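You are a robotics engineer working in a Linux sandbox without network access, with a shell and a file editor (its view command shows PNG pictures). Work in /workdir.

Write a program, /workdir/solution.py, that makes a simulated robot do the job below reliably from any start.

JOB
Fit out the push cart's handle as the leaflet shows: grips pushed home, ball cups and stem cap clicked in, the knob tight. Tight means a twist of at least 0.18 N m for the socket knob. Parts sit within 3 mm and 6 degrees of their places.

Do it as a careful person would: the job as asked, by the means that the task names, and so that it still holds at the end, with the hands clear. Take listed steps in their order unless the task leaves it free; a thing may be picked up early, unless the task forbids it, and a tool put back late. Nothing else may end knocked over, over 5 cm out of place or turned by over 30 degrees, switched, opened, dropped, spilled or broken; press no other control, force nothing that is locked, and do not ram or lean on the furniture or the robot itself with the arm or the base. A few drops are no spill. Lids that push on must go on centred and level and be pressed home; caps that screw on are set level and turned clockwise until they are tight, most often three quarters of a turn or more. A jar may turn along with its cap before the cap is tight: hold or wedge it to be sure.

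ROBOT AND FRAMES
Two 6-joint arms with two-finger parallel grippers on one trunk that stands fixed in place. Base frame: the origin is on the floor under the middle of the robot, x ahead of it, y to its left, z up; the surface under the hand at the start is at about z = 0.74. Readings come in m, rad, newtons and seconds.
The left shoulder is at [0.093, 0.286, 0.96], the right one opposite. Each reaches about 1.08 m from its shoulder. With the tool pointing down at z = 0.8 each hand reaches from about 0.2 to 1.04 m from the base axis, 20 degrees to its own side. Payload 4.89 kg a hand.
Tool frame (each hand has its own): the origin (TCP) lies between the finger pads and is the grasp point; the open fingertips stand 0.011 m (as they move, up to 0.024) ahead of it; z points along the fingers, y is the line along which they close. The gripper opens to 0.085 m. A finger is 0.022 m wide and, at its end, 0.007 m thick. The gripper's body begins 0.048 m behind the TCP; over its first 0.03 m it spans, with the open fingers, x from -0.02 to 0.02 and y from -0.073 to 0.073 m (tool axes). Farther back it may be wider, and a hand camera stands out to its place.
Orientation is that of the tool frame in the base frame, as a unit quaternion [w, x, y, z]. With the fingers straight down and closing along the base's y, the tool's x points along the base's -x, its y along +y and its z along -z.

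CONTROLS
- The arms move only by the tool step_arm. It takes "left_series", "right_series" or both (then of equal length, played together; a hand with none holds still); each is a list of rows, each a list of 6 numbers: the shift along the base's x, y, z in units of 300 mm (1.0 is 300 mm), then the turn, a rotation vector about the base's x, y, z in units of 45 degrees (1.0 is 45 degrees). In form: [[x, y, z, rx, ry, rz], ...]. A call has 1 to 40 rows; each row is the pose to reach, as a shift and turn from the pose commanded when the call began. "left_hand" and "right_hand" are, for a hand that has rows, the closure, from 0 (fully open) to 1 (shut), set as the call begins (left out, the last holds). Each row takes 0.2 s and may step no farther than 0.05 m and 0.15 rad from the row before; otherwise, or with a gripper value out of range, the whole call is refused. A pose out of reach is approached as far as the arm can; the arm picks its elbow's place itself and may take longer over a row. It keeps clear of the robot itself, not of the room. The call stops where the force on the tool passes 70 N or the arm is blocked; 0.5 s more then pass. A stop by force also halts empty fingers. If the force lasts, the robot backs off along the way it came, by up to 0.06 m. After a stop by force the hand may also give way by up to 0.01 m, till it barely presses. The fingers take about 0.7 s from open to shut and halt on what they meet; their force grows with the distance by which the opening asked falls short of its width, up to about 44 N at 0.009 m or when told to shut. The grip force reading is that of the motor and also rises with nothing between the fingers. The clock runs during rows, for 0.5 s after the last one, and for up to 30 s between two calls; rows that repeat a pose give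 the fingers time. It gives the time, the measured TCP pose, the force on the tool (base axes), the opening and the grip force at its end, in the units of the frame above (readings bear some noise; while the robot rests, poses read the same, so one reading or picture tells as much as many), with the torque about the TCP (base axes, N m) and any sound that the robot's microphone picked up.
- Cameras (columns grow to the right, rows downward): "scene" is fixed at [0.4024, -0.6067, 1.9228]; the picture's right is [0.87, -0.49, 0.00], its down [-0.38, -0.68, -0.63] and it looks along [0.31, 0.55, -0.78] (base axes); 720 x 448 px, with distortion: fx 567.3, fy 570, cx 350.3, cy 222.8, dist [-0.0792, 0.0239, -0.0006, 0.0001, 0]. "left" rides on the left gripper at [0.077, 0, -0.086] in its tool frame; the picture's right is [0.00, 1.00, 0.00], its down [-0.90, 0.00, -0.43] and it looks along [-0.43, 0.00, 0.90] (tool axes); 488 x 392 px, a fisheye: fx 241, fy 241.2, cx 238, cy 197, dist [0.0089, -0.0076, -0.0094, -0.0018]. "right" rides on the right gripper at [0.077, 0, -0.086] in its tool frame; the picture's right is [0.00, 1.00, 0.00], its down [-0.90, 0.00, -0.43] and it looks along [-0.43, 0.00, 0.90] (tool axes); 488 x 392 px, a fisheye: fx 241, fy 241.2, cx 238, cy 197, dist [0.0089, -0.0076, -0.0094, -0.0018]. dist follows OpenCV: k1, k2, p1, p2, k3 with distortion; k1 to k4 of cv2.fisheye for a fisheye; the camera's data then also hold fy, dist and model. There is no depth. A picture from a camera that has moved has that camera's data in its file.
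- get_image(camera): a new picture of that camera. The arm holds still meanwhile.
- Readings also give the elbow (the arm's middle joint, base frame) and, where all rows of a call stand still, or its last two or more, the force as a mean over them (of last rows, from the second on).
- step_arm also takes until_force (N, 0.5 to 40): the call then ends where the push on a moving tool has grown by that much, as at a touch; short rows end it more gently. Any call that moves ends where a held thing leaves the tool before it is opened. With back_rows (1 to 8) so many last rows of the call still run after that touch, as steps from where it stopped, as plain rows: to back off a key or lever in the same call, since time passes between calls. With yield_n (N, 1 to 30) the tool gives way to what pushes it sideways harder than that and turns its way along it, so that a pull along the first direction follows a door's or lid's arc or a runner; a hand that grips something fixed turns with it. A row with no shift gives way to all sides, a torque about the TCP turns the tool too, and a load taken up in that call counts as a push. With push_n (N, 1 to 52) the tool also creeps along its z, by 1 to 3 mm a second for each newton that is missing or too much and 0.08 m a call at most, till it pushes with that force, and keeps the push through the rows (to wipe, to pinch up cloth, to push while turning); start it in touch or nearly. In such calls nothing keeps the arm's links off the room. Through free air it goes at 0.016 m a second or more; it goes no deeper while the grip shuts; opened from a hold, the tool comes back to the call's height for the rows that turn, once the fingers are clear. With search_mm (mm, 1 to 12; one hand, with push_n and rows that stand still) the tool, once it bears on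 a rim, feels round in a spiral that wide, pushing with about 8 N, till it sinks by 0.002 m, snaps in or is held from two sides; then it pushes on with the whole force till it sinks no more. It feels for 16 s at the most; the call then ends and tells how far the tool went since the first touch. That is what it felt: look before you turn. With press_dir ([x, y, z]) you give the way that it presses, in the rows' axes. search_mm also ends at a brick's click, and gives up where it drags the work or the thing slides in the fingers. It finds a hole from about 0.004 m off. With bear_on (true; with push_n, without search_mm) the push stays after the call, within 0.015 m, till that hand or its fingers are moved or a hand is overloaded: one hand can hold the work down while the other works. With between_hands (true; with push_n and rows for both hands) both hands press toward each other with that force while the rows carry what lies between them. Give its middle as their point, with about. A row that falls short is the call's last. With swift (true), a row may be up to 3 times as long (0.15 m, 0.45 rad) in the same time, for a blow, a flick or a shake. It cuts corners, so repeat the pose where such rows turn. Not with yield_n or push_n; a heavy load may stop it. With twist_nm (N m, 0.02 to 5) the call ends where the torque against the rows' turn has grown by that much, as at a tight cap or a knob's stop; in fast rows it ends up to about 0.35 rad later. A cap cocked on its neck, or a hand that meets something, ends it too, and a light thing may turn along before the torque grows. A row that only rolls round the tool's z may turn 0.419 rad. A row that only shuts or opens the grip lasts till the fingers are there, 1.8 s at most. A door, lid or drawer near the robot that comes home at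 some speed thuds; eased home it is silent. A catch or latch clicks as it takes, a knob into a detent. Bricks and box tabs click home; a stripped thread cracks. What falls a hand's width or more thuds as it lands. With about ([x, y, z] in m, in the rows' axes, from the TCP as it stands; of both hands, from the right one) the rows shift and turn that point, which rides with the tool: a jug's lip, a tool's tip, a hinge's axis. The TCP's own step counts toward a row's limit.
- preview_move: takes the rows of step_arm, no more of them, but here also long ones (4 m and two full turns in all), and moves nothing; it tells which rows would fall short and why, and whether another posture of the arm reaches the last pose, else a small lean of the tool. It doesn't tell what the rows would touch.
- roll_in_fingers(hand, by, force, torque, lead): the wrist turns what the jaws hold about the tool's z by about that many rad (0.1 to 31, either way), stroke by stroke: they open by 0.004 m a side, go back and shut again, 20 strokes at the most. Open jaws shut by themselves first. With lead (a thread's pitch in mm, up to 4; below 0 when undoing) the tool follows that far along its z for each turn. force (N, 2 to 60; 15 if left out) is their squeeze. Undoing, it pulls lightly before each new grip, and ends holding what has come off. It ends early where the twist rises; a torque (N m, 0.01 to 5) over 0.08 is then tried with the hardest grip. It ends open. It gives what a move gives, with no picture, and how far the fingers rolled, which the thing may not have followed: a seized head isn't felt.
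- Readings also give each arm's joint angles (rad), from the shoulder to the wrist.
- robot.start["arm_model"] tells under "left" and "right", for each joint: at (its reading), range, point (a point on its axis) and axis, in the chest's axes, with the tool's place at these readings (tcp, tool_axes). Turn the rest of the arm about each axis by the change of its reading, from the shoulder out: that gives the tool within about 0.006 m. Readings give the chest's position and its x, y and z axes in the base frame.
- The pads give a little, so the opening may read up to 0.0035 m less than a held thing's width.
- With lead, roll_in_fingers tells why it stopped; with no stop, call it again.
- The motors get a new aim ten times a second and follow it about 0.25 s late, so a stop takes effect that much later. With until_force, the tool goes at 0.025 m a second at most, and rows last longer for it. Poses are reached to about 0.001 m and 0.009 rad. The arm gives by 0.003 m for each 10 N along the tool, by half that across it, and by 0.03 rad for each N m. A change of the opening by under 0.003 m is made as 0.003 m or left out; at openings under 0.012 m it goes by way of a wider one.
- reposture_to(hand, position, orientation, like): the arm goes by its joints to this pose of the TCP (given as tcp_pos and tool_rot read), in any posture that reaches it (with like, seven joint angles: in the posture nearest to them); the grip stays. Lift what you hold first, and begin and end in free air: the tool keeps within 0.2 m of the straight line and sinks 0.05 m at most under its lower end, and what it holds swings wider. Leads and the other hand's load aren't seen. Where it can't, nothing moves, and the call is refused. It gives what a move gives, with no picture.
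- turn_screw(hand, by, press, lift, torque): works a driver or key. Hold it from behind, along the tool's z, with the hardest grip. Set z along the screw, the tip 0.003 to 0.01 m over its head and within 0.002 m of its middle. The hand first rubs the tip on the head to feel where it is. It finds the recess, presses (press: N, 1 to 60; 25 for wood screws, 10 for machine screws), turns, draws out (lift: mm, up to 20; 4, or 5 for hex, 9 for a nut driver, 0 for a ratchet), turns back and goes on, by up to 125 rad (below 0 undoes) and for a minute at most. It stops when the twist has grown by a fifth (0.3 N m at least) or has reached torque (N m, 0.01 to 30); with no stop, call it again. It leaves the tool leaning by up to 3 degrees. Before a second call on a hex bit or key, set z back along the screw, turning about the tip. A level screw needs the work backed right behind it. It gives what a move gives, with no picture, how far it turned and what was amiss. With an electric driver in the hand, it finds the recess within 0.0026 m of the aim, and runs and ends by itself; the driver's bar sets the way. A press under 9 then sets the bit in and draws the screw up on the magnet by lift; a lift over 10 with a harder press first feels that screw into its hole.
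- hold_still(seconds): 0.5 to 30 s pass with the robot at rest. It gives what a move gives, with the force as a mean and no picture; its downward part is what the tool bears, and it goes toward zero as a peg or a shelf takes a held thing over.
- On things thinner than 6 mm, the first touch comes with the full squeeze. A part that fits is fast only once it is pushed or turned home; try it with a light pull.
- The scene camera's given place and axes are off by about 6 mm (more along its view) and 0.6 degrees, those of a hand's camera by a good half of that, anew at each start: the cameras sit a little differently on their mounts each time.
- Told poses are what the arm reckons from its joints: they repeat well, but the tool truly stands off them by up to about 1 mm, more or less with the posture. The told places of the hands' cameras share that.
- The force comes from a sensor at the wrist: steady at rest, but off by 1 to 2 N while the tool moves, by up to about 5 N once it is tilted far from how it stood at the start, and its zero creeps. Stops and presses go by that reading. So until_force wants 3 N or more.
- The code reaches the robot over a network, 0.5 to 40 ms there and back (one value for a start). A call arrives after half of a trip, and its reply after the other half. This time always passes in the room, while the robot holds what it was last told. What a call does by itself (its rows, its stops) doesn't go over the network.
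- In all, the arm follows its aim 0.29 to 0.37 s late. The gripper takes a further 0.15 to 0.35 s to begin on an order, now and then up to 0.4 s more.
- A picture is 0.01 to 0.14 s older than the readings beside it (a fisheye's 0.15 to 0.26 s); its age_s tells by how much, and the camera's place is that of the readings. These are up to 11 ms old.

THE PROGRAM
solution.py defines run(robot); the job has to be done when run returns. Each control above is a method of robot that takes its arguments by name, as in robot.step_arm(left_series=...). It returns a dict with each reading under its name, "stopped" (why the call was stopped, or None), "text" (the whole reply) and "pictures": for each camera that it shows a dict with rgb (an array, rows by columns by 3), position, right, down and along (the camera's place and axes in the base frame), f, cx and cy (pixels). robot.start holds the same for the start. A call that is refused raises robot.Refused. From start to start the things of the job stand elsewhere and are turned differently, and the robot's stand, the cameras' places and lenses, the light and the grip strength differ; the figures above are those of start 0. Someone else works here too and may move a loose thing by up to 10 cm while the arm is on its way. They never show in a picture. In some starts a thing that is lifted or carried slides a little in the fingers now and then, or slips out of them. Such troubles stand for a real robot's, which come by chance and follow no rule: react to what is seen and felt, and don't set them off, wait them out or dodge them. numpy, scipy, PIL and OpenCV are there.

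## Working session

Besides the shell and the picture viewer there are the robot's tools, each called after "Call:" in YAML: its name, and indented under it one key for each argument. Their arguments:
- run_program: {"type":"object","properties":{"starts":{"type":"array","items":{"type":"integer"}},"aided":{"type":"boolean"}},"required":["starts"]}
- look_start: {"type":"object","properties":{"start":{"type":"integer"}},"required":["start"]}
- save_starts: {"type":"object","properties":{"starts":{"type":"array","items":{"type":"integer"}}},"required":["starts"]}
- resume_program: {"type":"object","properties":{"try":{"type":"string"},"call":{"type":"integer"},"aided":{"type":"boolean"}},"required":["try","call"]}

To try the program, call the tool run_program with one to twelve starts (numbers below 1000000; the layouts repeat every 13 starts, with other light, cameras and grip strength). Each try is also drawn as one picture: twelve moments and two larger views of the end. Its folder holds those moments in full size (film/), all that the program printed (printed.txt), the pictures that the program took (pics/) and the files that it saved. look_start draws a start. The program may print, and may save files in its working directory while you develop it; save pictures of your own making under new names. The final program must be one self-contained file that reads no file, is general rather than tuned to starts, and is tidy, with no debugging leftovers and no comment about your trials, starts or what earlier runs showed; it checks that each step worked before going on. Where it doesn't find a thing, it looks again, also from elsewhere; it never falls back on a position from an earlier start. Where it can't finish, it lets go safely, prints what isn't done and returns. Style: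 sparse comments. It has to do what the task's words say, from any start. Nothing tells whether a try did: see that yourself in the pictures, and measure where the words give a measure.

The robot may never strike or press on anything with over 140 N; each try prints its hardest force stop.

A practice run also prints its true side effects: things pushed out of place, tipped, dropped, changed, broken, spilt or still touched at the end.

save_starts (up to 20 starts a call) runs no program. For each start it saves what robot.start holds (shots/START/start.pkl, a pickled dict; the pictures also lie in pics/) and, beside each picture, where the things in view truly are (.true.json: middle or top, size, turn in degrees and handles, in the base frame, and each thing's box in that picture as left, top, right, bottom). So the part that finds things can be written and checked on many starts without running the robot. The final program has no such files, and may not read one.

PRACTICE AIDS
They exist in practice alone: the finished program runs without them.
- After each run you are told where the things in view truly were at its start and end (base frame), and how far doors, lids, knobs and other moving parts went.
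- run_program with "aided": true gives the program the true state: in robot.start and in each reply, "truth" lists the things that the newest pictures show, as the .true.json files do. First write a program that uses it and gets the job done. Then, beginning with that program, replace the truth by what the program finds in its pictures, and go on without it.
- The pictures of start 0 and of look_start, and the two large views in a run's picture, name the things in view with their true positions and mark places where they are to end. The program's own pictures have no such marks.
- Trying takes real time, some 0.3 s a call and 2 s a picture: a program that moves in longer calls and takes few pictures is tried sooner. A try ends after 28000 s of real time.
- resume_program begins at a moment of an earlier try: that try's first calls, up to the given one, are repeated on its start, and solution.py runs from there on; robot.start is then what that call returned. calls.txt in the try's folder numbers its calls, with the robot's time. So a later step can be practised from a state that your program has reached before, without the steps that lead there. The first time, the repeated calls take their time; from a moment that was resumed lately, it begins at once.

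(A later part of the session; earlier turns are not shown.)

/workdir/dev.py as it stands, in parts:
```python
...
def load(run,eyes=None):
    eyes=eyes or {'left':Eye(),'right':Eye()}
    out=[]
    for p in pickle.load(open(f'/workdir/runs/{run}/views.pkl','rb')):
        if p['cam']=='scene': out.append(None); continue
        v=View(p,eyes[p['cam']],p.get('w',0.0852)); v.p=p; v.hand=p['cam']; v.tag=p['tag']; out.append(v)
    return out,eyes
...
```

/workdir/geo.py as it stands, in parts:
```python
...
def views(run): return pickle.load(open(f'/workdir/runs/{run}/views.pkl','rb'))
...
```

View /workdir/v/sheet.png

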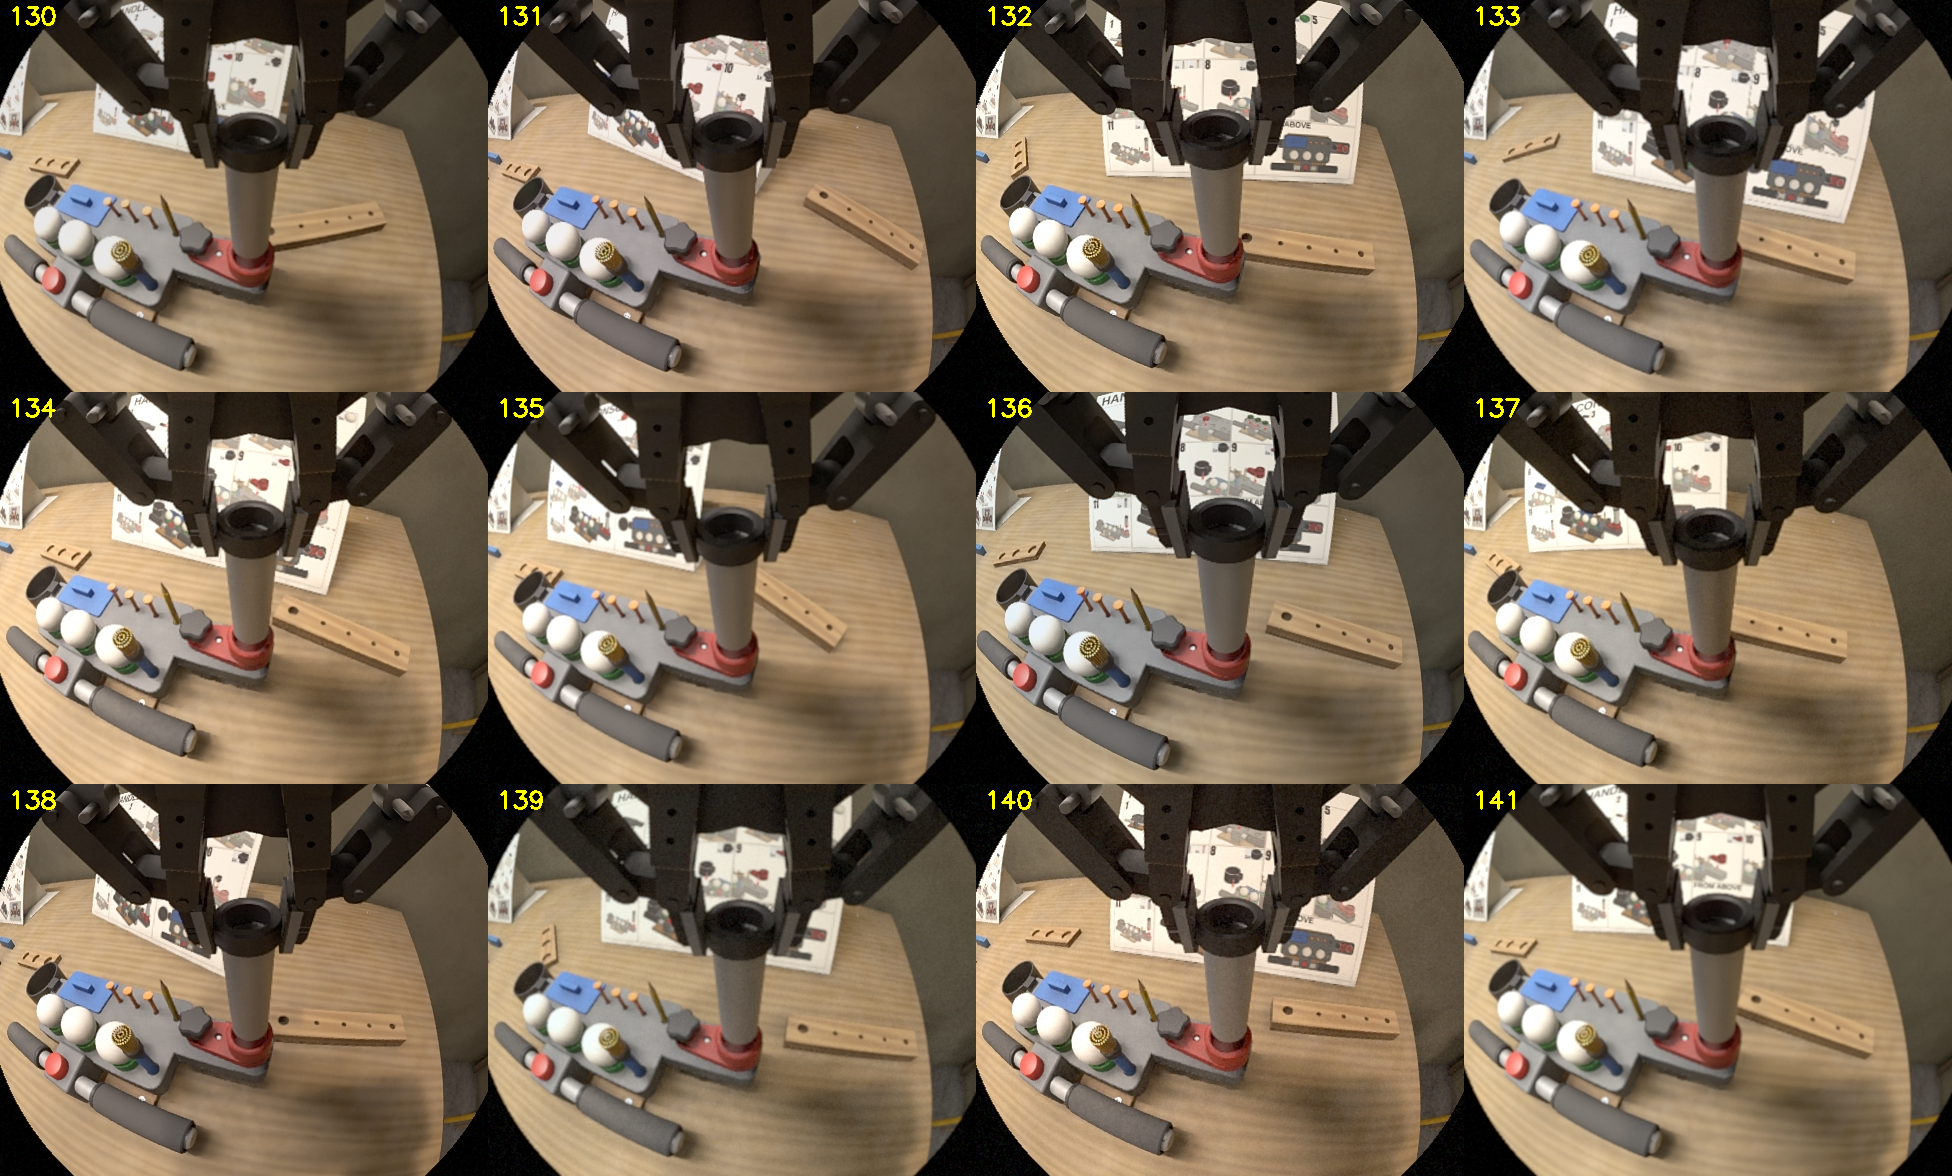

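View /workdir/runs/042_start140/film.png

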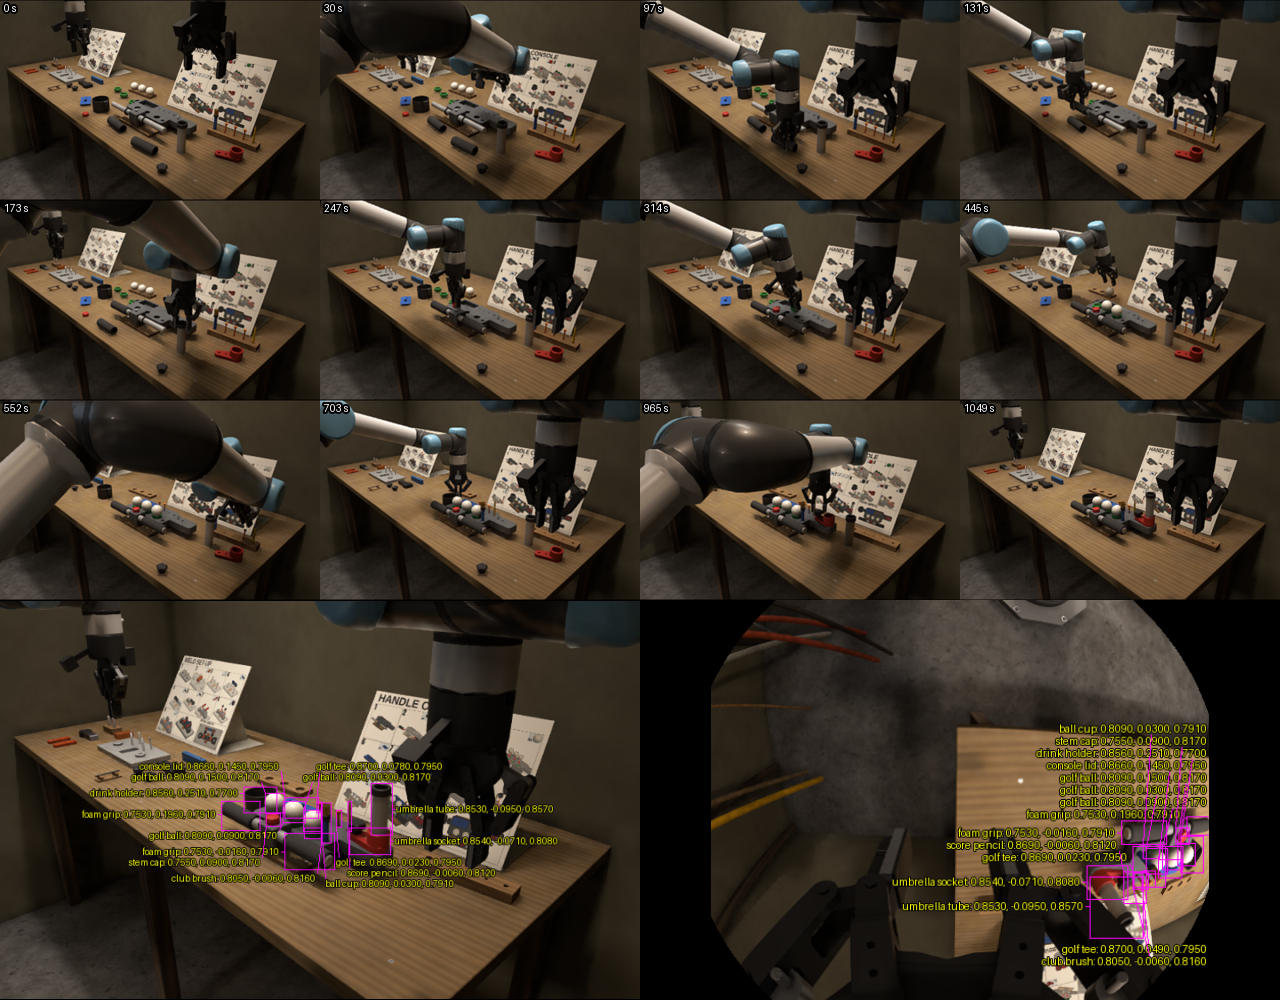

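```bash
cd /workdir && cat > t99.py <<'E'
import pickle,glob,collections,os
import numpy as np
rows=[]
for d in sorted(glob.glob('runs/0*_start*')):
    if not os.path.exists(d+'/views.pkl') or 'fitted out' not in open(d+'/printed.txt').read(): continue
    try: V=pickle.load(open(d+'/views.pkl','rb'))
    except Exception: continue
    T=V[-1].get('truth') or []
    s=[t for t in T if 'socket' in t['name'] and 'umbrella' in t['name']]; u=[t for t in T if 'tube' in t['name']]
    if not s or not u or u[0]['centre'][2]<.85: continue
    hist=[]
    for v in V:
        for t in v.get('truth') or []:
            if t['name']=='umbrella socket' and t['centre'][2]>.8 and t['centre'][2]<.81 and abs(t['centre'][1]+.071)<.004: hist.append(t['yaw'] if 'yaw' in t else t.get('turn'))
    print(d,s[0]['centre'],{k:v for k,v in s[0].items() if k not in('centre','name','box','size','handles')},u[0]['centre'],u[0]['tilt'],hist)
E
python3 t99.py | cut -c1-220 | tail -100
```

```text
runs/013_start10 [0.855, -0.071, 0.808] {'yaw': -90.0, 'tilt': 0, 'foot_top_z': [0.79, 0.826]} [0.855, -0.094, 0.857] 0 [-90.0, -90.0, -90.0, -90.0, -90.0, -90.0]
runs/013_start4 [0.855, -0.07, 0.808] {'yaw': -90.0, 'tilt': 0, 'foot_top_z': [0.79, 0.826]} [0.855, -0.094, 0.857] 0 [-90.0, -90.0, -90.0, -90.0, -90.0, -90.0]
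runs/013_start8 [0.855, -0.071, 0.808] {'yaw': -90.0, 'tilt': 0, 'foot_top_z': [0.79, 0.826]} [0.855, -0.096, 0.857] 0 [-90.0, -90.0, -90.0, -90.0, -90.0, -90.0]
runs/013_start9 [0.856, -0.071, 0.808] {'yaw': -88.0, 'tilt': 0, 'foot_top_z': [0.79, 0.826]} [0.856, -0.095, 0.857] 0 [-88.0, -88.0, -88.0, -88.0, -88.0, -88.0]
runs/017_start22 [0.855, -0.071, 0.808] {'yaw': -90.0, 'tilt': 0, 'foot_top_z': [0.79, 0.826]} [0.855, -0.094, 0.857] 0 [-90.0, -90.0, -90.0, -90.0, -90.0, -90.0, -90.0, -90.0, -90.0, -90.0, -90.0, -90.0]
runs/018_start23 [0.855, -0.071, 0.808] {'yaw': -90.0, 'tilt': 0, 'foot_top_z': [0.79, 0.826]} [0.855, -0.095, 0.857] 0 [-90.0, -90.0, -90.0, -90.0, -90.0, -90.0, -90.0, -90.0, -90.0, -90.0, -90.0, -90.0, -90.0, -90.0, -
runs/018_start24 [0.855, -0.071, 0.808] {'yaw': -90.0, 'tilt': 0, 'foot_top_z': [0.79, 0.826]} [0.855, -0.094, 0.857] 0 [-90.0, -90.0, -90.0, -90.0, -90.0, -90.0, -90.0, -90.0, -90.0, -90.0, -90.0, -90.0, -90.0, -90.0, -
runs/018_start27 [0.855, -0.07, 0.808] {'yaw': -90.0, 'tilt': 0, 'foot_top_z': [0.79, 0.826]} [0.856, -0.094, 0.857] 0 [-90.0, -90.0, -90.0, -90.0, -90.0, -90.0, -90.0, -90.0, -90.0, -90.0, -90.0, -90.0, -90.0, -90.0, -9
runs/018_start28 [0.855, -0.071, 0.808] {'yaw': -90.0, 'tilt': 0, 'foot_top_z': [0.79, 0.826]} [0.855, -0.094, 0.857] 0 [-90.0, -90.0, -90.0, -90.0, -90.0, -90.0]
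runs/018_start29 [0.855, -0.07, 0.808] {'yaw': -90.0, 'tilt': 0, 'foot_top_z': [0.79, 0.826]} [0.855, -0.094, 0.857] 0 [-90.0, -90.0, -90.0, -90.0, -90.0, -90.0]
runs/018_start30 [0.855, -0.071, 0.808] {'yaw': -90.0, 'tilt': 0, 'foot_top_z': [0.79, 0.826]} [0.854, -0.094, 0.857] 0 [-90.0, -90.0, -90.0, -90.0, -90.0, -90.0]
runs/018_start32 [0.855, -0.071, 0.808] {'yaw': -90.0, 'tilt': 0, 'foot_top_z': [0.79, 0.826]} [0.854, -0.095, 0.857] 0 [-90.0, -90.0, -90.0, -90.0, -90.0, -90.0, -90.0, -90.0, -90.0, -90.0, -90.0, -90.0, -90.0]
runs/018_start33 [0.855, -0.07, 0.808] {'yaw': -89.0, 'tilt': 0, 'foot_top_z': [0.79, 0.826]} [0.855, -0.094, 0.857] 0 [-89.0, -89.0, -89.0, -89.0, -89.0, -89.0]
runs/019_start0 [0.855, -0.07, 0.808] {'yaw': -90.0, 'tilt': 0, 'foot_top_z': [0.79, 0.826]} [0.855, -0.094, 0.857] 0 [-90.0, -90.0, -90.0, -90.0, -90.0, -90.0]
runs/019_start1 [0.855, -0.071, 0.808] {'yaw': -89.0, 'tilt': 0, 'foot_top_z': [0.79, 0.826]} [0.855, -0.094, 0.857] 0 [-89.0, -89.0, -89.0, -89.0, -89.0, -89.0]
runs/019_start2 [0.855, -0.07, 0.808] {'yaw': -90.0, 'tilt': 0, 'foot_top_z': [0.79, 0.826]} [0.855, -0.094, 0.857] 0 [-90.0, -90.0, -90.0, -90.0, -90.0, -90.0]
runs/019_start3 [0.855, -0.07, 0.808] {'yaw': -90.0, 'tilt': 0, 'foot_top_z': [0.79, 0.826]} [0.854, -0.094, 0.857] 0 [-90.0, -90.0, -90.0, -90.0, -90.0, -90.0, -90.0, -90.0, -90.0, -90.0, -90.0, -90.0, -90.0, -90.0, -90
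runs/019_start4 [0.855, -0.07, 0.808] {'yaw': -90.0, 'tilt': 0, 'foot_top_z': [0.79, 0.826]} [0.855, -0.094, 0.857] 0 [-90.0, -90.0, -90.0, -90.0, -90.0, -90.0]
runs/019_start5 [0.855, -0.071, 0.808] {'yaw': -90.0, 'tilt': 0, 'foot_top_z': [0.79, 0.826]} [0.855, -0.093, 0.857] 0 [-90.0, -90.0, -90.0, -90.0, -90.0, -90.0, -90.0, -90.0, -90.0, -90.0, -90.0, -90.0, -90.0]
runs/021_start35 [0.855, -0.07, 0.808] {'yaw': -90.0, 'tilt': 0, 'foot_top_z': [0.79, 0.826]} [0.855, -0.094, 0.857] 0 [-90.0, -90.0, -90.0, -90.0, -90.0, -90.0]
runs/021_start36 [0.855, -0.07, 0.808] {'yaw': -90.0, 'tilt': 0, 'foot_top_z': [0.79, 0.826]} [0.855, -0.094, 0.857] 0 [-90.0, -90.0, -90.0, -90.0, -90.0, -90.0]
runs/021_start37 [0.856, -0.071, 0.808] {'yaw': -88.0, 'tilt': 0, 'foot_top_z': [0.79, 0.826]} [0.856, -0.093, 0.857] 0 [-88.0, -88.0, -88.0, -88.0, -88.0, -88.0]
runs/021_start38 [0.855, -0.071, 0.808] {'yaw': -90.0, 'tilt': 0, 'foot_top_z': [0.79, 0.826]} [0.855, -0.095, 0.857] 0 [-90.0, -90.0, -90.0, -90.0, -90.0, -90.0, -90.0, -90.0, -90.0, -90.0, -90.0, -90.0, -90.0, -90.0, -
runs/021_start39 [0.855, -0.071, 0.808] {'yaw': -90.0, 'tilt': 0, 'foot_top_z': [0.79, 0.826]} [0.855, -0.095, 0.857] 0 [-90.0, -90.0, -90.0, -90.0, -90.0, -90.0]
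runs/021_start40 [0.855, -0.07, 0.808] {'yaw': -90.0, 'tilt': 0, 'foot_top_z': [0.79, 0.826]} [0.855, -0.094, 0.857] 0 [-90.0, -90.0, -90.0, -90.0, -90.0, -90.0]
runs/021_start41 [0.854, -0.071, 0.808] {'yaw': -90.0, 'tilt': 0, 'foot_top_z': [0.79, 0.826]} [0.854, -0.095, 0.857] 0 [-90.0, -90.0, -90.0, -90.0, -90.0, -90.0]
runs/021_start42 [0.855, -0.07, 0.808] {'yaw': -90.0, 'tilt': 0, 'foot_top_z': [0.79, 0.826]} [0.855, -0.094, 0.857] 0 [-90.0, -90.0, -90.0, -90.0, -90.0, -90.0]
runs/021_start43 [0.855, -0.071, 0.808] {'yaw': -90.0, 'tilt': 0, 'foot_top_z': [0.79, 0.826]} [0.855, -0.094, 0.857] 0 [-90.0, -90.0, -90.0, -90.0, -90.0, -90.0]
runs/021_start44 [0.855, -0.07, 0.808] {'yaw': -90.0, 'tilt': 0, 'foot_top_z': [0.79, 0.826]} [0.855, -0.094, 0.857] 0 [-90.0, -90.0, -90.0, -90.0, -90.0, -90.0]
runs/021_start45 [0.855, -0.071, 0.808] {'yaw': -89.0, 'tilt': 0, 'foot_top_z': [0.79, 0.826]} [0.856, -0.094, 0.857] 0 [-89.0, -89.0, -89.0, -89.0, -89.0, -89.0, -89.0]
runs/021_start46 [0.855, -0.071, 0.808] {'yaw': -90.0, 'tilt': 0, 'foot_top_z': [0.79, 0.826]} [0.855, -0.094, 0.857] 0 [-90.0, -90.0, -90.0, -90.0, -90.0, -90.0]
runs/022_start47 [0.856, -0.071, 0.808] {'yaw': -90.0, 'tilt': 0, 'foot_top_z': [0.79, 0.826]} [0.855, -0.094, 0.857] 0 [-89.0, -89.0, -89.0, -90.0, -90.0, -90.0]
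runs/022_start49 [0.855, -0.071, 0.808] {'yaw': -89.0, 'tilt': 0, 'foot_top_z': [0.79, 0.826]} [0.856, -0.094, 0.857] 0 [-88.0, -88.0, -88.0, -89.0, -89.0, -89.0]
runs/022_start50 [0.855, -0.071, 0.808] {'yaw': -90.0, 'tilt': 0, 'foot_top_z': [0.79, 0.826]} [0.856, -0.094, 0.857] 0 [-90.0, -90.0, -90.0, -90.0, -90.0, -90.0]
runs/022_start51 [0.855, -0.07, 0.808] {'yaw': -90.0, 'tilt': 0, 'foot_top_z': [0.79, 0.826]} [0.855, -0.094, 0.857] 0 [-90.0, -90.0, -90.0, -90.0, -90.0, -90.0]
runs/022_start52 [0.855, -0.07, 0.808] {'yaw': -90.0, 'tilt': 0, 'foot_top_z': [0.79, 0.826]} [0.855, -0.094, 0.857] 0 [-90.0, -90.0, -90.0, -90.0, -90.0, -90.0]
runs/022_start53 [0.855, -0.071, 0.808] {'yaw': -90.0, 'tilt': 0, 'foot_top_z': [0.79, 0.826]} [0.855, -0.096, 0.857] 0 [-90.0, -90.0, -90.0, -90.0, -90.0, -90.0]
runs/022_start54 [0.855, -0.07, 0.808] {'yaw': -90.0, 'tilt': 0, 'foot_top_z': [0.79, 0.826]} [0.855, -0.094, 0.857] 0 [-90.0, -90.0, -90.0, -90.0, -90.0, -90.0]
runs/022_start55 [0.855, -0.071, 0.808] {'yaw': -90.0, 'tilt': 0, 'foot_top_z': [0.79, 0.826]} [0.855, -0.094, 0.857] 0 [-90.0, -90.0, -90.0, -90.0, -90.0, -90.0, -90.0]
runs/022_start56 [0.855, -0.071, 0.808] {'yaw': -90.0, 'tilt': 0, 'foot_top_z': [0.79, 0.826]} [0.855, -0.094, 0.857] 0 [-90.0, -90.0, -90.0, -90.0, -90.0, -90.0]
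runs/022_start57 [0.855, -0.071, 0.808] {'yaw': -90.0, 'tilt': 0, 'foot_top_z': [0.79, 0.826]} [0.855, -0.094, 0.857] 0 [-89.0, -89.0, -89.0, -90.0, -90.0, -90.0]
runs/022_start58 [0.855, -0.071, 0.808] {'yaw': -90.0, 'tilt': 0, 'foot_top_z': [0.79, 0.826]} [0.855, -0.094, 0.857] 0 [-90.0, -90.0, -90.0, -90.0, -90.0, -90.0]
runs/023_start59 [0.855, -0.071, 0.808] {'yaw': -90.0, 'tilt': 0, 'foot_top_z': [0.79, 0.826]} [0.856, -0.094, 0.857] 0 [-90.0, -90.0, -90.0, -90.0, -90.0, -90.0]
runs/023_start60 [0.855, -0.071, 0.808] {'yaw': -90.0, 'tilt': 0, 'foot_top_z': [0.79, 0.826]} [0.855, -0.094, 0.857] 0 [-90.0, -90.0, -90.0, -90.0, -90.0, -90.0]
runs/023_start61 [0.855, -0.07, 0.808] {'yaw': -90.0, 'tilt': 0, 'foot_top_z': [0.79, 0.826]} [0.855, -0.093, 0.857] 0 [-90.0, -90.0, -90.0, -90.0, -90.0, -90.0]
runs/023_start62 [0.855, -0.071, 0.808] {'yaw': -90.0, 'tilt': 0, 'foot_top_z': [0.79, 0.826]} [0.855, -0.094, 0.857] 0 [-90.0, -90.0, -90.0, -90.0, -90.0, -90.0]
runs/023_start63 [0.855, -0.071, 0.808] {'yaw': -90.0, 'tilt': 0, 'foot_top_z': [0.79, 0.826]} [0.856, -0.094, 0.857] 0 [-90.0, -90.0, -90.0, -90.0, -90.0, -90.0]
runs/023_start64 [0.855, -0.07, 0.808] {'yaw': -90.0, 'tilt': 0, 'foot_top_z': [0.79, 0.826]} [0.855, -0.094, 0.857] 0 [-90.0, -90.0, -90.0, -90.0, -90.0, -90.0]
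runs/023_start65 [0.855, -0.07, 0.808] {'yaw': -90.0, 'tilt': 0, 'foot_top_z': [0.79, 0.826]} [0.854, -0.094, 0.857] 0 [-90.0, -90.0, -90.0, -90.0, -90.0, -90.0, -90.0]
runs/023_start66 [0.855, -0.071, 0.808] {'yaw': -90.0, 'tilt': 0, 'foot_top_z': [0.79, 0.826]} [0.856, -0.094, 0.857] 0 [-90.0, -90.0, -90.0, -90.0, -90.0, -90.0]
runs/023_start67 [0.855, -0.07, 0.808] {'yaw': -90.0, 'tilt': 0, 'foot_top_z': [0.79, 0.826]} [0.855, -0.094, 0.857] 0 [-90.0, -90.0, -90.0, -90.0, -90.0, -90.0]
runs/023_start68 [0.855, -0.071, 0.808] {'yaw': -89.0, 'tilt': 0, 'foot_top_z': [0.79, 0.826]} [0.855, -0.094, 0.857] 0 [-89.0, -89.0, -89.0, -89.0, -89.0, -89.0]
runs/023_start69 [0.855, -0.07, 0.808] {'yaw': -90.0, 'tilt': 0, 'foot_top_z': [0.79, 0.826]} [0.855, -0.094, 0.857] 0 [-90.0, -90.0, -90.0, -90.0, -90.0, -90.0]
runs/023_start70 [0.855, -0.07, 0.808] {'yaw': -89.0, 'tilt': 0, 'foot_top_z': [0.79, 0.826]} [0.855, -0.094, 0.857] 0 [-89.0, -89.0, -89.0, -89.0, -89.0, -89.0]
runs/024_start71 [0.855, -0.071, 0.808] {'yaw': -90.0, 'tilt': 0, 'foot_top_z': [0.79, 0.826]} [0.855, -0.095, 0.857] 0 [-90.0, -90.0, -90.0, -90.0, -90.0, -90.0]
runs/024_start72 [0.855, -0.071, 0.808] {'yaw': -90.0, 'tilt': 0, 'foot_top_z': [0.79, 0.826]} [0.855, -0.095, 0.857] 0 [-90.0, -90.0, -90.0, -90.0, -90.0, -90.0, -90.0, -90.0, -90.0, -90.0, -90.0, -90.0, -90.0, -90.0, -
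runs/024_start73 [0.855, -0.071, 0.808] {'yaw': -90.0, 'tilt': 0, 'foot_top_z': [0.79, 0.826]} [0.855, -0.094, 0.857] 0 [-90.0, -90.0, -90.0, -90.0, -90.0, -90.0, -90.0, -90.0, -90.0, -90.0, -90.0, -90.0, -90.0]
runs/024_start75 [0.855, -0.071, 0.808] {'yaw': -90.0, 'tilt': 0, 'foot_top_z': [0.79, 0.826]} [0.854, -0.094, 0.857] 0 [-90.0, -90.0, -90.0, -90.0, -90.0, -90.0]
runs/024_start76 [0.855, -0.07, 0.808] {'yaw': -90.0, 'tilt': 0, 'foot_top_z': [0.79, 0.826]} [0.855, -0.094, 0.857] 0 [-90.0, -90.0, -90.0, -90.0, -90.0, -90.0, -90.0, -90.0, -90.0, -90.0, -90.0, -90.0, -90.0]
runs/024_start77 [0.855, -0.07, 0.808] {'yaw': -90.0, 'tilt': 0, 'foot_top_z': [0.79, 0.826]} [0.855, -0.094, 0.857] 0 [-90.0, -90.0, -90.0, -90.0, -90.0, -90.0]
runs/024_start78 [0.855, -0.071, 0.808] {'yaw': -89.0, 'tilt': 0, 'foot_top_z': [0.79, 0.826]} [0.856, -0.095, 0.857] 0 [-89.0, -89.0, -89.0, -89.0, -89.0, -89.0]
runs/024_start79 [0.855, -0.07, 0.808] {'yaw': -90.0, 'tilt': 0, 'foot_top_z': [0.79, 0.826]} [0.855, -0.094, 0.857] 0 [-90.0, -90.0, -90.0, -90.0, -90.0, -90.0]
runs/024_start80 [0.854, -0.071, 0.808] {'yaw': -92.0, 'tilt': 0, 'foot_top_z': [0.79, 0.826]} [0.854, -0.095, 0.857] 0 [-92.0, -92.0, -92.0, -92.0, -92.0, -92.0]
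runs/024_start81 [0.855, -0.07, 0.808] {'yaw': -90.0, 'tilt': 0, 'foot_top_z': [0.79, 0.826]} [0.855, -0.094, 0.857] 0 [-90.0, -90.0, -90.0, -90.0, -90.0, -90.0]
runs/024_start82 [0.855, -0.07, 0.808] {'yaw': -90.0, 'tilt': 0, 'foot_top_z': [0.79, 0.826]} [0.855, -0.094, 0.857] 0 [-90.0, -90.0, -90.0, -90.0, -90.0, -90.0]
runs/025_start83 [0.855, -0.07, 0.808] {'yaw': -90.0, 'tilt': 0, 'foot_top_z': [0.79, 0.826]} [0.856, -0.094, 0.857] 0 [-90.0, -90.0, -90.0, -90.0, -90.0]
runs/025_start84 [0.855, -0.071, 0.808] {'yaw': -91.0, 'tilt': 0, 'foot_top_z': [0.79, 0.826]} [0.854, -0.095, 0.857] 0 [-91.0, -91.0, -91.0, -91.0]
runs/025_start85 [0.855, -0.071, 0.808] {'yaw': -90.0, 'tilt': 0, 'foot_top_z': [0.79, 0.826]} [0.855, -0.094, 0.857] 0 [-89.0, -89.0, -89.0, -89.0, -90.0]
runs/025_start86 [0.855, -0.071, 0.808] {'yaw': -90.0, 'tilt': 0, 'foot_top_z': [0.79, 0.826]} [0.856, -0.094, 0.857] 0 [-90.0, -90.0, -90.0, -90.0]
runs/025_start87 [0.855, -0.071, 0.808] {'yaw': -91.0, 'tilt': 0, 'foot_top_z': [0.79, 0.826]} [0.854, -0.095, 0.857] 0 [-90.0, -90.0, -93.0, -93.0, -92.0, -93.0, -93.0, -93.0, -93.0, -93.0, -93.0, -93.0, -93.0, -93.0, -
runs/025_start88 [0.854, -0.071, 0.808] {'yaw': -90.0, 'tilt': 0, 'foot_top_z': [0.79, 0.826]} [0.854, -0.095, 0.857] 0 [-90.0, -90.0, -90.0, -90.0, -90.0]
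runs/025_start89 [0.855, -0.07, 0.808] {'yaw': -89.0, 'tilt': 0, 'foot_top_z': [0.79, 0.826]} [0.856, -0.093, 0.857] 0 [-90.0, -90.0, -89.0, -89.0, -89.0]
runs/025_start90 [0.855, -0.07, 0.808] {'yaw': -90.0, 'tilt': 0, 'foot_top_z': [0.79, 0.826]} [0.855, -0.094, 0.857] 0 [-90.0, -90.0, -90.0, -90.0]
runs/025_start91 [0.855, -0.07, 0.808] {'yaw': -90.0, 'tilt': 0, 'foot_top_z': [0.79, 0.826]} [0.855, -0.094, 0.857] 0 [-90.0, -90.0, -90.0, -90.0, -90.0]
runs/025_start92 [0.855, -0.071, 0.808] {'yaw': -90.0, 'tilt': 0, 'foot_top_z': [0.79, 0.826]} [0.854, -0.094, 0.857] 0 [-90.0, -90.0, -90.0, -90.0]
runs/041_start1029 [0.855, -0.07, 0.808] {'yaw': -90.0, 'tilt': 0, 'foot_top_z': [0.79, 0.826]} [0.855, -0.095, 0.857] 0 [-90.0, -90.0, -90.0, -90.0, -90.0, -90.0]
runs/041_start1047 [0.854, -0.071, 0.808] {'yaw': -90.0, 'tilt': 0, 'foot_top_z': [0.79, 0.826]} [0.855, -0.095, 0.857] 0 [-90.0, -90.0, -90.0, -90.0, -90.0, -90.0]
runs/041_start112 [0.856, -0.07, 0.808] {'yaw': -90.0, 'tilt': 0, 'foot_top_z': [0.79, 0.826]} [0.856, -0.094, 0.857] 0 [-90.0, -90.0, -90.0, -90.0, -90.0, -90.0]
runs/041_start1132 [0.855, -0.071, 0.808] {'yaw': -89.0, 'tilt': 0, 'foot_top_z': [0.79, 0.826]} [0.856, -0.094, 0.857] 0 [-89.0, -89.0, -89.0, -89.0, -89.0, -89.0]
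runs/041_start120 [0.855, -0.07, 0.808] {'yaw': -88.0, 'tilt': 0, 'foot_top_z': [0.79, 0.826]} [0.856, -0.094, 0.857] 0 [-88.0, -88.0, -88.0, -88.0, -88.0, -88.0]
runs/041_start121 [0.855, -0.071, 0.808] {'yaw': -90.0, 'tilt': 0, 'foot_top_z': [0.79, 0.826]} [0.856, -0.094, 0.857] 0 [-90.0, -90.0, -90.0, -90.0, -90.0, -90.0]
runs/041_start122 [0.855, -0.071, 0.808] {'yaw': -90.0, 'tilt': 0, 'foot_top_z': [0.79, 0.826]} [0.856, -0.094, 0.857] 0 [-90.0, -90.0, -90.0, -90.0, -90.0, -90.0]
runs/041_start126 [0.854, -0.071, 0.808] {'yaw': -90.0, 'tilt': 0, 'foot_top_z': [0.79, 0.826]} [0.854, -0.095, 0.857] 0 [-90.0, -90.0, -90.0, -90.0, -90.0, -90.0]
runs/041_start127 [0.855, -0.071, 0.808] {'yaw': -90.0, 'tilt': 0, 'foot_top_z': [0.79, 0.826]} [0.855, -0.094, 0.857] 0 [-90.0, -90.0, -90.0, -90.0, -90.0, -90.0]
runs/041_start129 [0.855, -0.07, 0.808] {'yaw': -90.0, 'tilt': 0, 'foot_top_z': [0.79, 0.826]} [0.855, -0.094, 0.857] 0 [-90.0, -90.0, -90.0, -90.0, -90.0, -90.0]
```

```bash
cd /workdir && sed -n 228,336p solution.py
```

```text
# ---------------------------------------------------------------- the console
# Its frame: the middle cup hole on its top face; x away from the bar, y along the bar.

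BENCH = 0.74
DECK = BENCH + 50 * MM
BAR_X, BAR_Z, BAR_END, COLLAR = -56, 3.6, 158.2, 56


def along_bar(points):
    return points[:, [0, 2, 1]] + [BAR_X, 0, BAR_Z]


BLOCK = slab(-26, 86, -110, 110, -26, 0, 11.5)
LIMBS = [slab(20.2, 72, -206.2, -90, -26, 0, 11.5), slab(28.2, 63.8, 100, 130.3, -26, 0, 3),
         slab(-74, -26, -23, 23, -14.4, 20.2, 3, 1.5), along_bar(rod(11, -BAR_END, BAR_END, 1.5)),
         along_bar(rod(15.7, COLLAR - 4, COLLAR)), along_bar(rod(15.7, -COLLAR, 4 - COLLAR))]
CONSOLE = Shape(
    [BLOCK, *LIMBS],
    [circle(12.7, 0, 0, y) for y in (-60, 0, 60)] + [circle(2.75, 0, 60, y) for y in (-12, -40, -68)]
    + [circle(6.7, 0, -4, -96), circle(4, 0, 60, -96), oblong(35.6, 78.2, 9.7, 100.4, 0),
       oblong(35.5, 56.6, 115.7, 126.8, 0)], "grey")
# The same as an obstacle, with its tray cut out.
BODY = Shape([np.minimum(BLOCK, limit) for limit in ((35.6, 110, 0), (86, 9.7, 0), (86, 110, -22))]
             + [np.maximum(BLOCK, limit) for limit in ((78.2, -110, -26), (-26, 100.4, -26))] + LIMBS, [], "grey")


# ---------------------------------------------------------------- the parts

def star(radius, z):
    angle = np.arange(60) * np.pi / 30
    spoke = radius + 1.7 * np.sin(5 * angle)
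    return np.c_[spoke * np.cos(angle), spoke * np.sin(angle), np.full(60, z)]


def sleeve(squash=1.0):
    size = np.array([1, squash, 1])
    return Shape([rod(16.7, -50, 50, 1.7)[:, [2, 0, 1]] * size],
                 [circle(11.5, 50)[:, [2, 0, 1]] * size, circle(11.5, -50)[::-1, [2, 0, 1]] * size], "dark")


GRIP = sleeve()
CAP = Shape([rod(13.7, 0, 14.1, 0.8)], [circle(12.9, 14.4), circle(13.7, 0)[::-1], circle(5, 0)[::-1]], "red")
CUP = Shape([rod(20, 9.8, 22.4, 1), rod(12, 0, 11, 0.8)], [circle(15, 22.4), circle(11.5, 0)[::-1]], "green")
BALL = Shape([sphere(21.4)], [], "white")
LID = Shape([slab(-49, 49, -25, 25, 6.3, 10, 3), slab(-45, 45, -21, 21, 0, 7), slab(-20, 20, -5, 5, 9, 24, 1)],
            [oblong(-49, 49, -25, 25, 10, 3), oblong(-19.8, 19.8, -4.7, 4.7, 23.8)], "blue")
TEE = Shape([lathe((0.8, 0), (2.1, 6), (2.1, 45)), lathe((2.1, 44), (5.4, 53), (5.4, 54))], [], "orange", 2)
PENCIL = Shape([rod(3.2, 0, 74), lathe((3.2, 73.5), (0.5, 88))], [], "yellow")
BRUSH = Shape([rod(5.8, 0, 52), rod(5.8, 51, 69), rod(8.7, 68, 77), rod(8.1, 76, 96)], [], "blue")
HOLDER = Shape([rod(38, 0, 55.8, 0.6), slab(36, 53, -9.8, 9.8, 48, 55.8), slab(43, 53, -9.8, 9.8, 26, 50)],
               [circle(35.3, 55.8)], "dark")
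HOOK = Shape([slab(37, 53, -9.7, 9.7, 53, 56)], [], "grey")
SOCKET = Shape([np.vstack([rod(14.1, 0, 12, 0.6), rod(20.9, 0, 12, 0.6, 54)]), rod(20.9, 0, 35, 0.3, 54)],
               [circle(15.35, 35, 54), circle(4.3, 12), circle(3.4, 12, 22)], "red")
KNOB = Shape([np.vstack([star(15.1, 11), star(15.1, 20.1), star(12.9, 22.4)]), rod(10.1, 0, 12)],
             [star(15.3, 20.3), circle(9.8, 0)[::-1]], "dark")
TUBE = Shape([rod(14.85, 0, 100, 1), rod(17.7, 96, 110.6, 1.3)], [circle(12.9, 110.7)], "dark")
BOARD = Shape([slab(-78, 92, -97, 97, -50, -40), slab(-22, 82, -60, 60, -41, -25)], [], "grey")
BENCHTOP = Shape([slab(0, 580, 0, 1100, -50, 0)])
SUNK = Shape([rod(30, 0, 19)])
SPECK = Shape([sphere(10, 60)])
STUDS = Shape([rod(4.5, 20, 30, x=-54), rod(3.5, 0, 21, x=46, y=-130), rod(3, 0, 10, x=46, y=-152)], [], "grey")


def at(x, y, z, yaw=0):
    return frame(np.array([x, y, z]) * MM, yaw=yaw * DEG)


@dataclass(eq=False)
class Kind:
    """A sort of part. Lengths are in mm, angles in degrees; heights count from the part's origin."""
    name: str
    shape: Shape
    seats: list
    entry: float             # its way from the mouth of its seat to home
    width: float             # what the jaws close on
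    hold: tuple              # the middle of that
    tip: float               # the lowest that the fingertips may come
    period: float = 0        # the turn after which it looks the same; 0 if it is round
    keyed: bool = False      # whether it has to be turned one way in its seat
    rest: float = 0          # its height over the bench as it is laid out
    pitches: tuple = (0, 15, 30)
    across: tuple = (0,)     # the ways that the hand may head
    around: tuple = (0,)     # turns of the whole grasp about the part's axis
    along: tuple = (0,)      # shifts of the whole grasp along the part's x


STEEP = (0, 15, 25, 35, 45)
GRIPS = Kind("foam grip", GRIP, [at(BAR_X, side * (COLLAR + 50), BAR_Z, -90 * side) for side in (1, -1)],
             BAR_END - COLLAR, 33, (-20, 0, 0), -12, 180, True, rest=16.5, pitches=(0, 15, -15), across=(0, 180),
             along=(0, -14, 18))
CAPS = Kind("stem cap", CAP, [at(-54, 0, 20.2)], 9.6, 28, (0, 0, 9), 2.5)
CUPS = Kind("ball cup", CUP, [at(0, y, -10) for y in (-60, 0, 60)], 10, 39.5, (0, 0, 18), 12)
BALLS = Kind("golf ball", BALL, [at(0, y, 27.3) for y in (0, -60, 60)], 6, 42.7, (0, 0, 0), -11, rest=30, pitches=STEEP)
LIDS = Kind("lid", LID, [at(57, 54.3, -6.5, 90)], 6.5, 10, (0, 0, 19), 12, 180, True, across=(0, 180))
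TEES = Kind("golf tee", TEE, [at(60, y, -22) for y in (-12, -40, -68)], 22, 10.8, (0, 0, 53), 38, rest=5, pitches=STEEP)
PENCILS = Kind("pencil", PENCIL, [at(60, -96, -22)], 22, 7, (0, 0, 64), 48, rest=5, pitches=STEEP)
BRUSHES = Kind("brush", BRUSH, [at(-4, -96, -22)], 22, 17.6, (0, 0, 72), 58, rest=5, pitches=STEEP)
HOLDERS = Kind("drink holder", HOLDER, [at(46, 169.2, -48, -90)], 22, 4.4, (0, -36, 46), 34, 360, True,
               pitches=(0, 15), across=(0, 180), around=(0, 180, 40, 140, -45, -135, -90))
SOCKETS = Kind("umbrella socket", SOCKET, [at(46, -130, 0, -90)], 21, 42, (54, 0, 26), 14, 360, True,
               pitches=(0, 15), across=tuple(range(0, 360, 30)))
KNOBS = Kind("knob", KNOB, [at(46, -130, 13)], 8, 31.6, (0, 1.2, 17), 9, 72, across=(0, 180))
TUBES = Kind("umbrella tube", TUBE, [at(46, -184, 12)], 24, 35.6, (0, 0, 103), 88)
STEPS = [GRIPS, CAPS, CUPS, BALLS, LIDS, TEES, PENCILS, BRUSHES, HOLDERS, SOCKETS, KNOBS, TUBES]
PEGS = (TEES, PENCILS, BRUSHES)
RACKED = PEGS + (BALLS,)
SQUAT = (CAPS, CUPS, SOCKETS, KNOBS)
```

```bash
cd /workdir && for d in 041_start120 024_start80 021_start37 041_start1132 041_start121; do echo "## $d"; awk '/===== umbrella socket/{f=1} /===== knob/{f=0} f' runs/$d/printed.txt | cut -c1-200; done; for d in 042_start130 042_start140; do echo "## $d"; head -3 runs/$d/calls.txt | cut -c1-200; done
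```

```text
## 041_start120
## 024_start80
## 021_start37
## 041_start1132
## 041_start121
## 042_start130
1 2.7 s step_arm
2 2.7 s get_image
3 2.8 s get_image
## 042_start140
1 2.1 s step_arm
2 2.1 s get_image
3 2.2 s get_image
```

```bash
cd /workdir && grep -n "def refit_held" -A45 solution.py; grep -n "def fit_pose" -A50 solution.py
```

```text
862:def refit_held(view, kind, held, blockers):
863-    """A part's pose in the tool, which is kept close to held unless it has clearly slid; and how sure that is."""
864-    shape = sleeve(view.opening / (kind.width * MM)) if kind is GRIPS else kind.shape
865-    hold, twist = np.array(kind.hold) * MM, {"rz": 0.3} if kind.period else {}
866-
867-    def fitted(doubt, lean, *sweeps, rx=0.2, **sizes):
868-        pose = pivoted(held, [0, lean * DEG, 0], hold)
869-        for sweep in sweeps:
870-            freedom = steps(pose[:3, :3] @ hold, **sizes, rx=rx, **twist)
871-            pose, support = fit_pose([view], shape, pose, freedom, sweep, blockers, held=True)
872-        return pose, support - doubt
873-
874-    fits, slid = [fitted(0, 0, (3,), y=0.5, x=0.25, z=0.12, ry=0.1)], dict(x=1, z=1, ry=1.5, y=0.5)
875-    if fits[0][1] < 0.78:
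876-        fits.append(fitted(0.15 if kind is GRIPS else 0.12, 0, (15, 2), z=1, y=0.5, x=0.2, ry=0.1))
877-        fits += [fitted(0.17 + abs(lean) / 150, lean, (11, 11), **slid) for lean in range(-10, 11, 5)]
878-    if max(sure for _, sure in fits) < 0.5:
879-        fits += [fitted(0.15 + abs(lean) / 400, lean, (12, 18), (2, 2), rx=1.5, **slid) for lean in range(-30, 31, 5)]
880-    best, sure = max(fits, key=lambda fit: fit[1])
881-    if kind is HOLDERS:
882-        turned, merit = turned_to_hook([view], view.tool @ best, blockers, range(-15, 16))
883-        best = inv(view.tool) @ turned if merit > 0.2 else best
884-    return best, sure
885-
886-
887-def foot_shown(view, kind, pose):
888-    """Where the colour of a peg that hangs over the grey console ends, at the distance of its foot."""
889-    foot, pixels = view.project(pose[:3, 3]), view.project(carry(pose, kind.shape.points))
890-    if pixels[:, 1].max() < foot[1] + 45:
891-        return pose[:3, 3]
892-    end, rows = pixels[:, 1].min() + {TEES: 3.6, PENCILS: 2.5, BRUSHES: 0.5}[kind], np.arange(-40, 40, 0.5)
893-    strip = np.dstack(np.meshgrid(foot[0] + np.arange(-5, 6), end + rows))
894-    strip = np.dstack([view.sample(layer, strip) for layer in view.tones])
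895-    *own, light = np.median(strip[np.arange(len(rows)), norm(strip[..., :2], axis=2).argmax(1)][rows > 8], 0)
896-    shown = np.clip(strip[..., :2] @ own / np.dot(own, own), 0, 1) * ramp(strip[..., 2] - light, -0.9, -0.5)
897-    rays = view.rays(foot + [[0, 0], [0, rows[np.argmin(np.cumsum(shown.max(1) - 0.5))]]])
898-    return pose[:3, 3] + (rays[1] - rays[0]) * norm(pose[:3, 3] - view.camera()[:3, 3])
899-
900-
901-def refit_peg(view, kind, held, blockers, felt=False):
902-    """The same for a peg over its hole. One view leaves the depth of its foot open,
903-    so a peg that has slid counts as unseen until its height has been felt."""
904-    sizes = dict(rx=0.8, y=0.4, x=0.25, z=0.12, ry=0.5) if kind is TEES else dict(rx=0.2, y=0.4, x=0.25, z=0.12, ry=0.1)
905-
906-    def fitted(start):
907-        freedom = steps(start[:3, :3] @ kind.hold * MM, **sizes)
589:def fit_pose(views, shape, pose, freedom, sweep=(), blockers=(), held=False, slack=0.0):
590-    """Fits a pose to the views' edges. freedom lists steps (shift, turn) of one standard deviation each;
591-    sweep gives, for the first few, how many of them to search to either side. A held thing's pose and
592-    steps are in the tool's frame. slack is how many pixels the views may be off from one another.
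593-    Returns the pose and the share of the visible outline that was found."""
594-    freedom = np.array(freedom, float)
595-    amount, drift = np.zeros(len(freedom)), np.zeros(2 * len(views))
596-
597-    def placed(view, x):
598-        moved = nudged(pose, x @ freedom)
599-        return view.tool @ moved if held else moved
600-
601-    def offsets(lines, x):
602-        return [line.offsets(carry(placed(line.view, x), shape.points)) for line in lines]
603-
604-    support = 0.0
605-    for width, window in ((np.array(sweep, float), 2.0), (np.array(sweep, float) / 5, 1.5), (np.zeros(0), 1.2)):
606-        lines = [Outline(view, shape, placed(view, amount), blockers) for view in views]
607-        lines = [line for line in lines if len(line.pixels) > 5]
608-        if sum(len(line.pixels) for line in lines) < 0.2 * sum(line.total for line in lines) or not lines:
609-            return pose, 0.0
610-        rates = [np.array(column).T * 10 for column in
611-                 zip(*[offsets(lines, amount + 0.1 * step) for step in np.eye(len(freedom))])]
612-        extent = width * [max(np.percentile(abs(rate[:, k]), 90) for rate in rates) for k in range(len(width))]
613-        for line in lines:
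614-            line.scan(min(np.ceil(norm(extent)), 40) + 2)
615-        jump = np.zeros(len(freedom))
616-        if len(width):
617-            most = int(12000 ** (1 / len(width)) / 2)
618-            grid = np.array(list(itertools.product(*[np.linspace(-w, w, 2 * int(np.clip(e / 0.7, 1, most)) + 1)
619-                                                     for w, e in zip(width, extent)])))
620-            merits = [sum(line.merit_at(batch @ rate[:, :len(width)].T) for line, rate in zip(lines, rates))
621-                      for batch in np.array_split(grid, len(grid) // 500 + 1)]
622-            jump[:len(width)] = grid[np.concatenate(merits).argmax()]
623-        drifts = [slack * np.kron([view is line.view for view in views], line.normals) for line in lines]
624-        marks = [line.snap(rate @ jump + off @ drift, window) for line, rate, off in zip(lines, rates, drifts)]
625-        target, weight = (np.concatenate(column) for column in zip(*marks))
626-        # The last unknown: blur makes a whole outline look a little too wide or too narrow.
627-        rate = np.c_[np.vstack(rates), np.vstack(drifts), 0.3 * np.concatenate([line.outer for line in lines])]
628-        jump = np.r_[jump, drift, 0]
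629-        loose = np.r_[1 / np.maximum(np.array(sweep, float), 1), np.ones(len(jump) - len(sweep))]
630-        for _ in range(6):
631-            trust = weight / (1 + ((rate @ jump - target) / 0.6) ** 2)
632-            jump = np.linalg.solve(rate.T @ (trust[:, None] * rate) + np.diag(loose ** 2),
633-                                   rate.T @ (trust * target) - loose ** 2 * np.r_[amount, 0 * drift, 0])
634-        amount, drift = amount + jump[:len(amount)], jump[len(amount):-1]
635-        support = np.mean((weight > 0) & (abs(rate @ jump - target) < 0.8))
636-    return nudged(pose, amount @ freedom), support
637-
638-
639-def steps(pivot=(0, 0, 0), **sizes):
```

```bash
cd /workdir && for d in 041_start120 024_start80 021_start37 041_start1132 041_start121; do echo "## $d"; grep -n -i "socket" runs/$d/printed.txt | cut -c1-200; done; sed -n 1,5p runs/041_start120/printed.txt | cut -c1-200
```

```text
## 041_start120
## 024_start80
## 021_start37
## 041_start1132
## 041_start121
The handle is fitted out.
```

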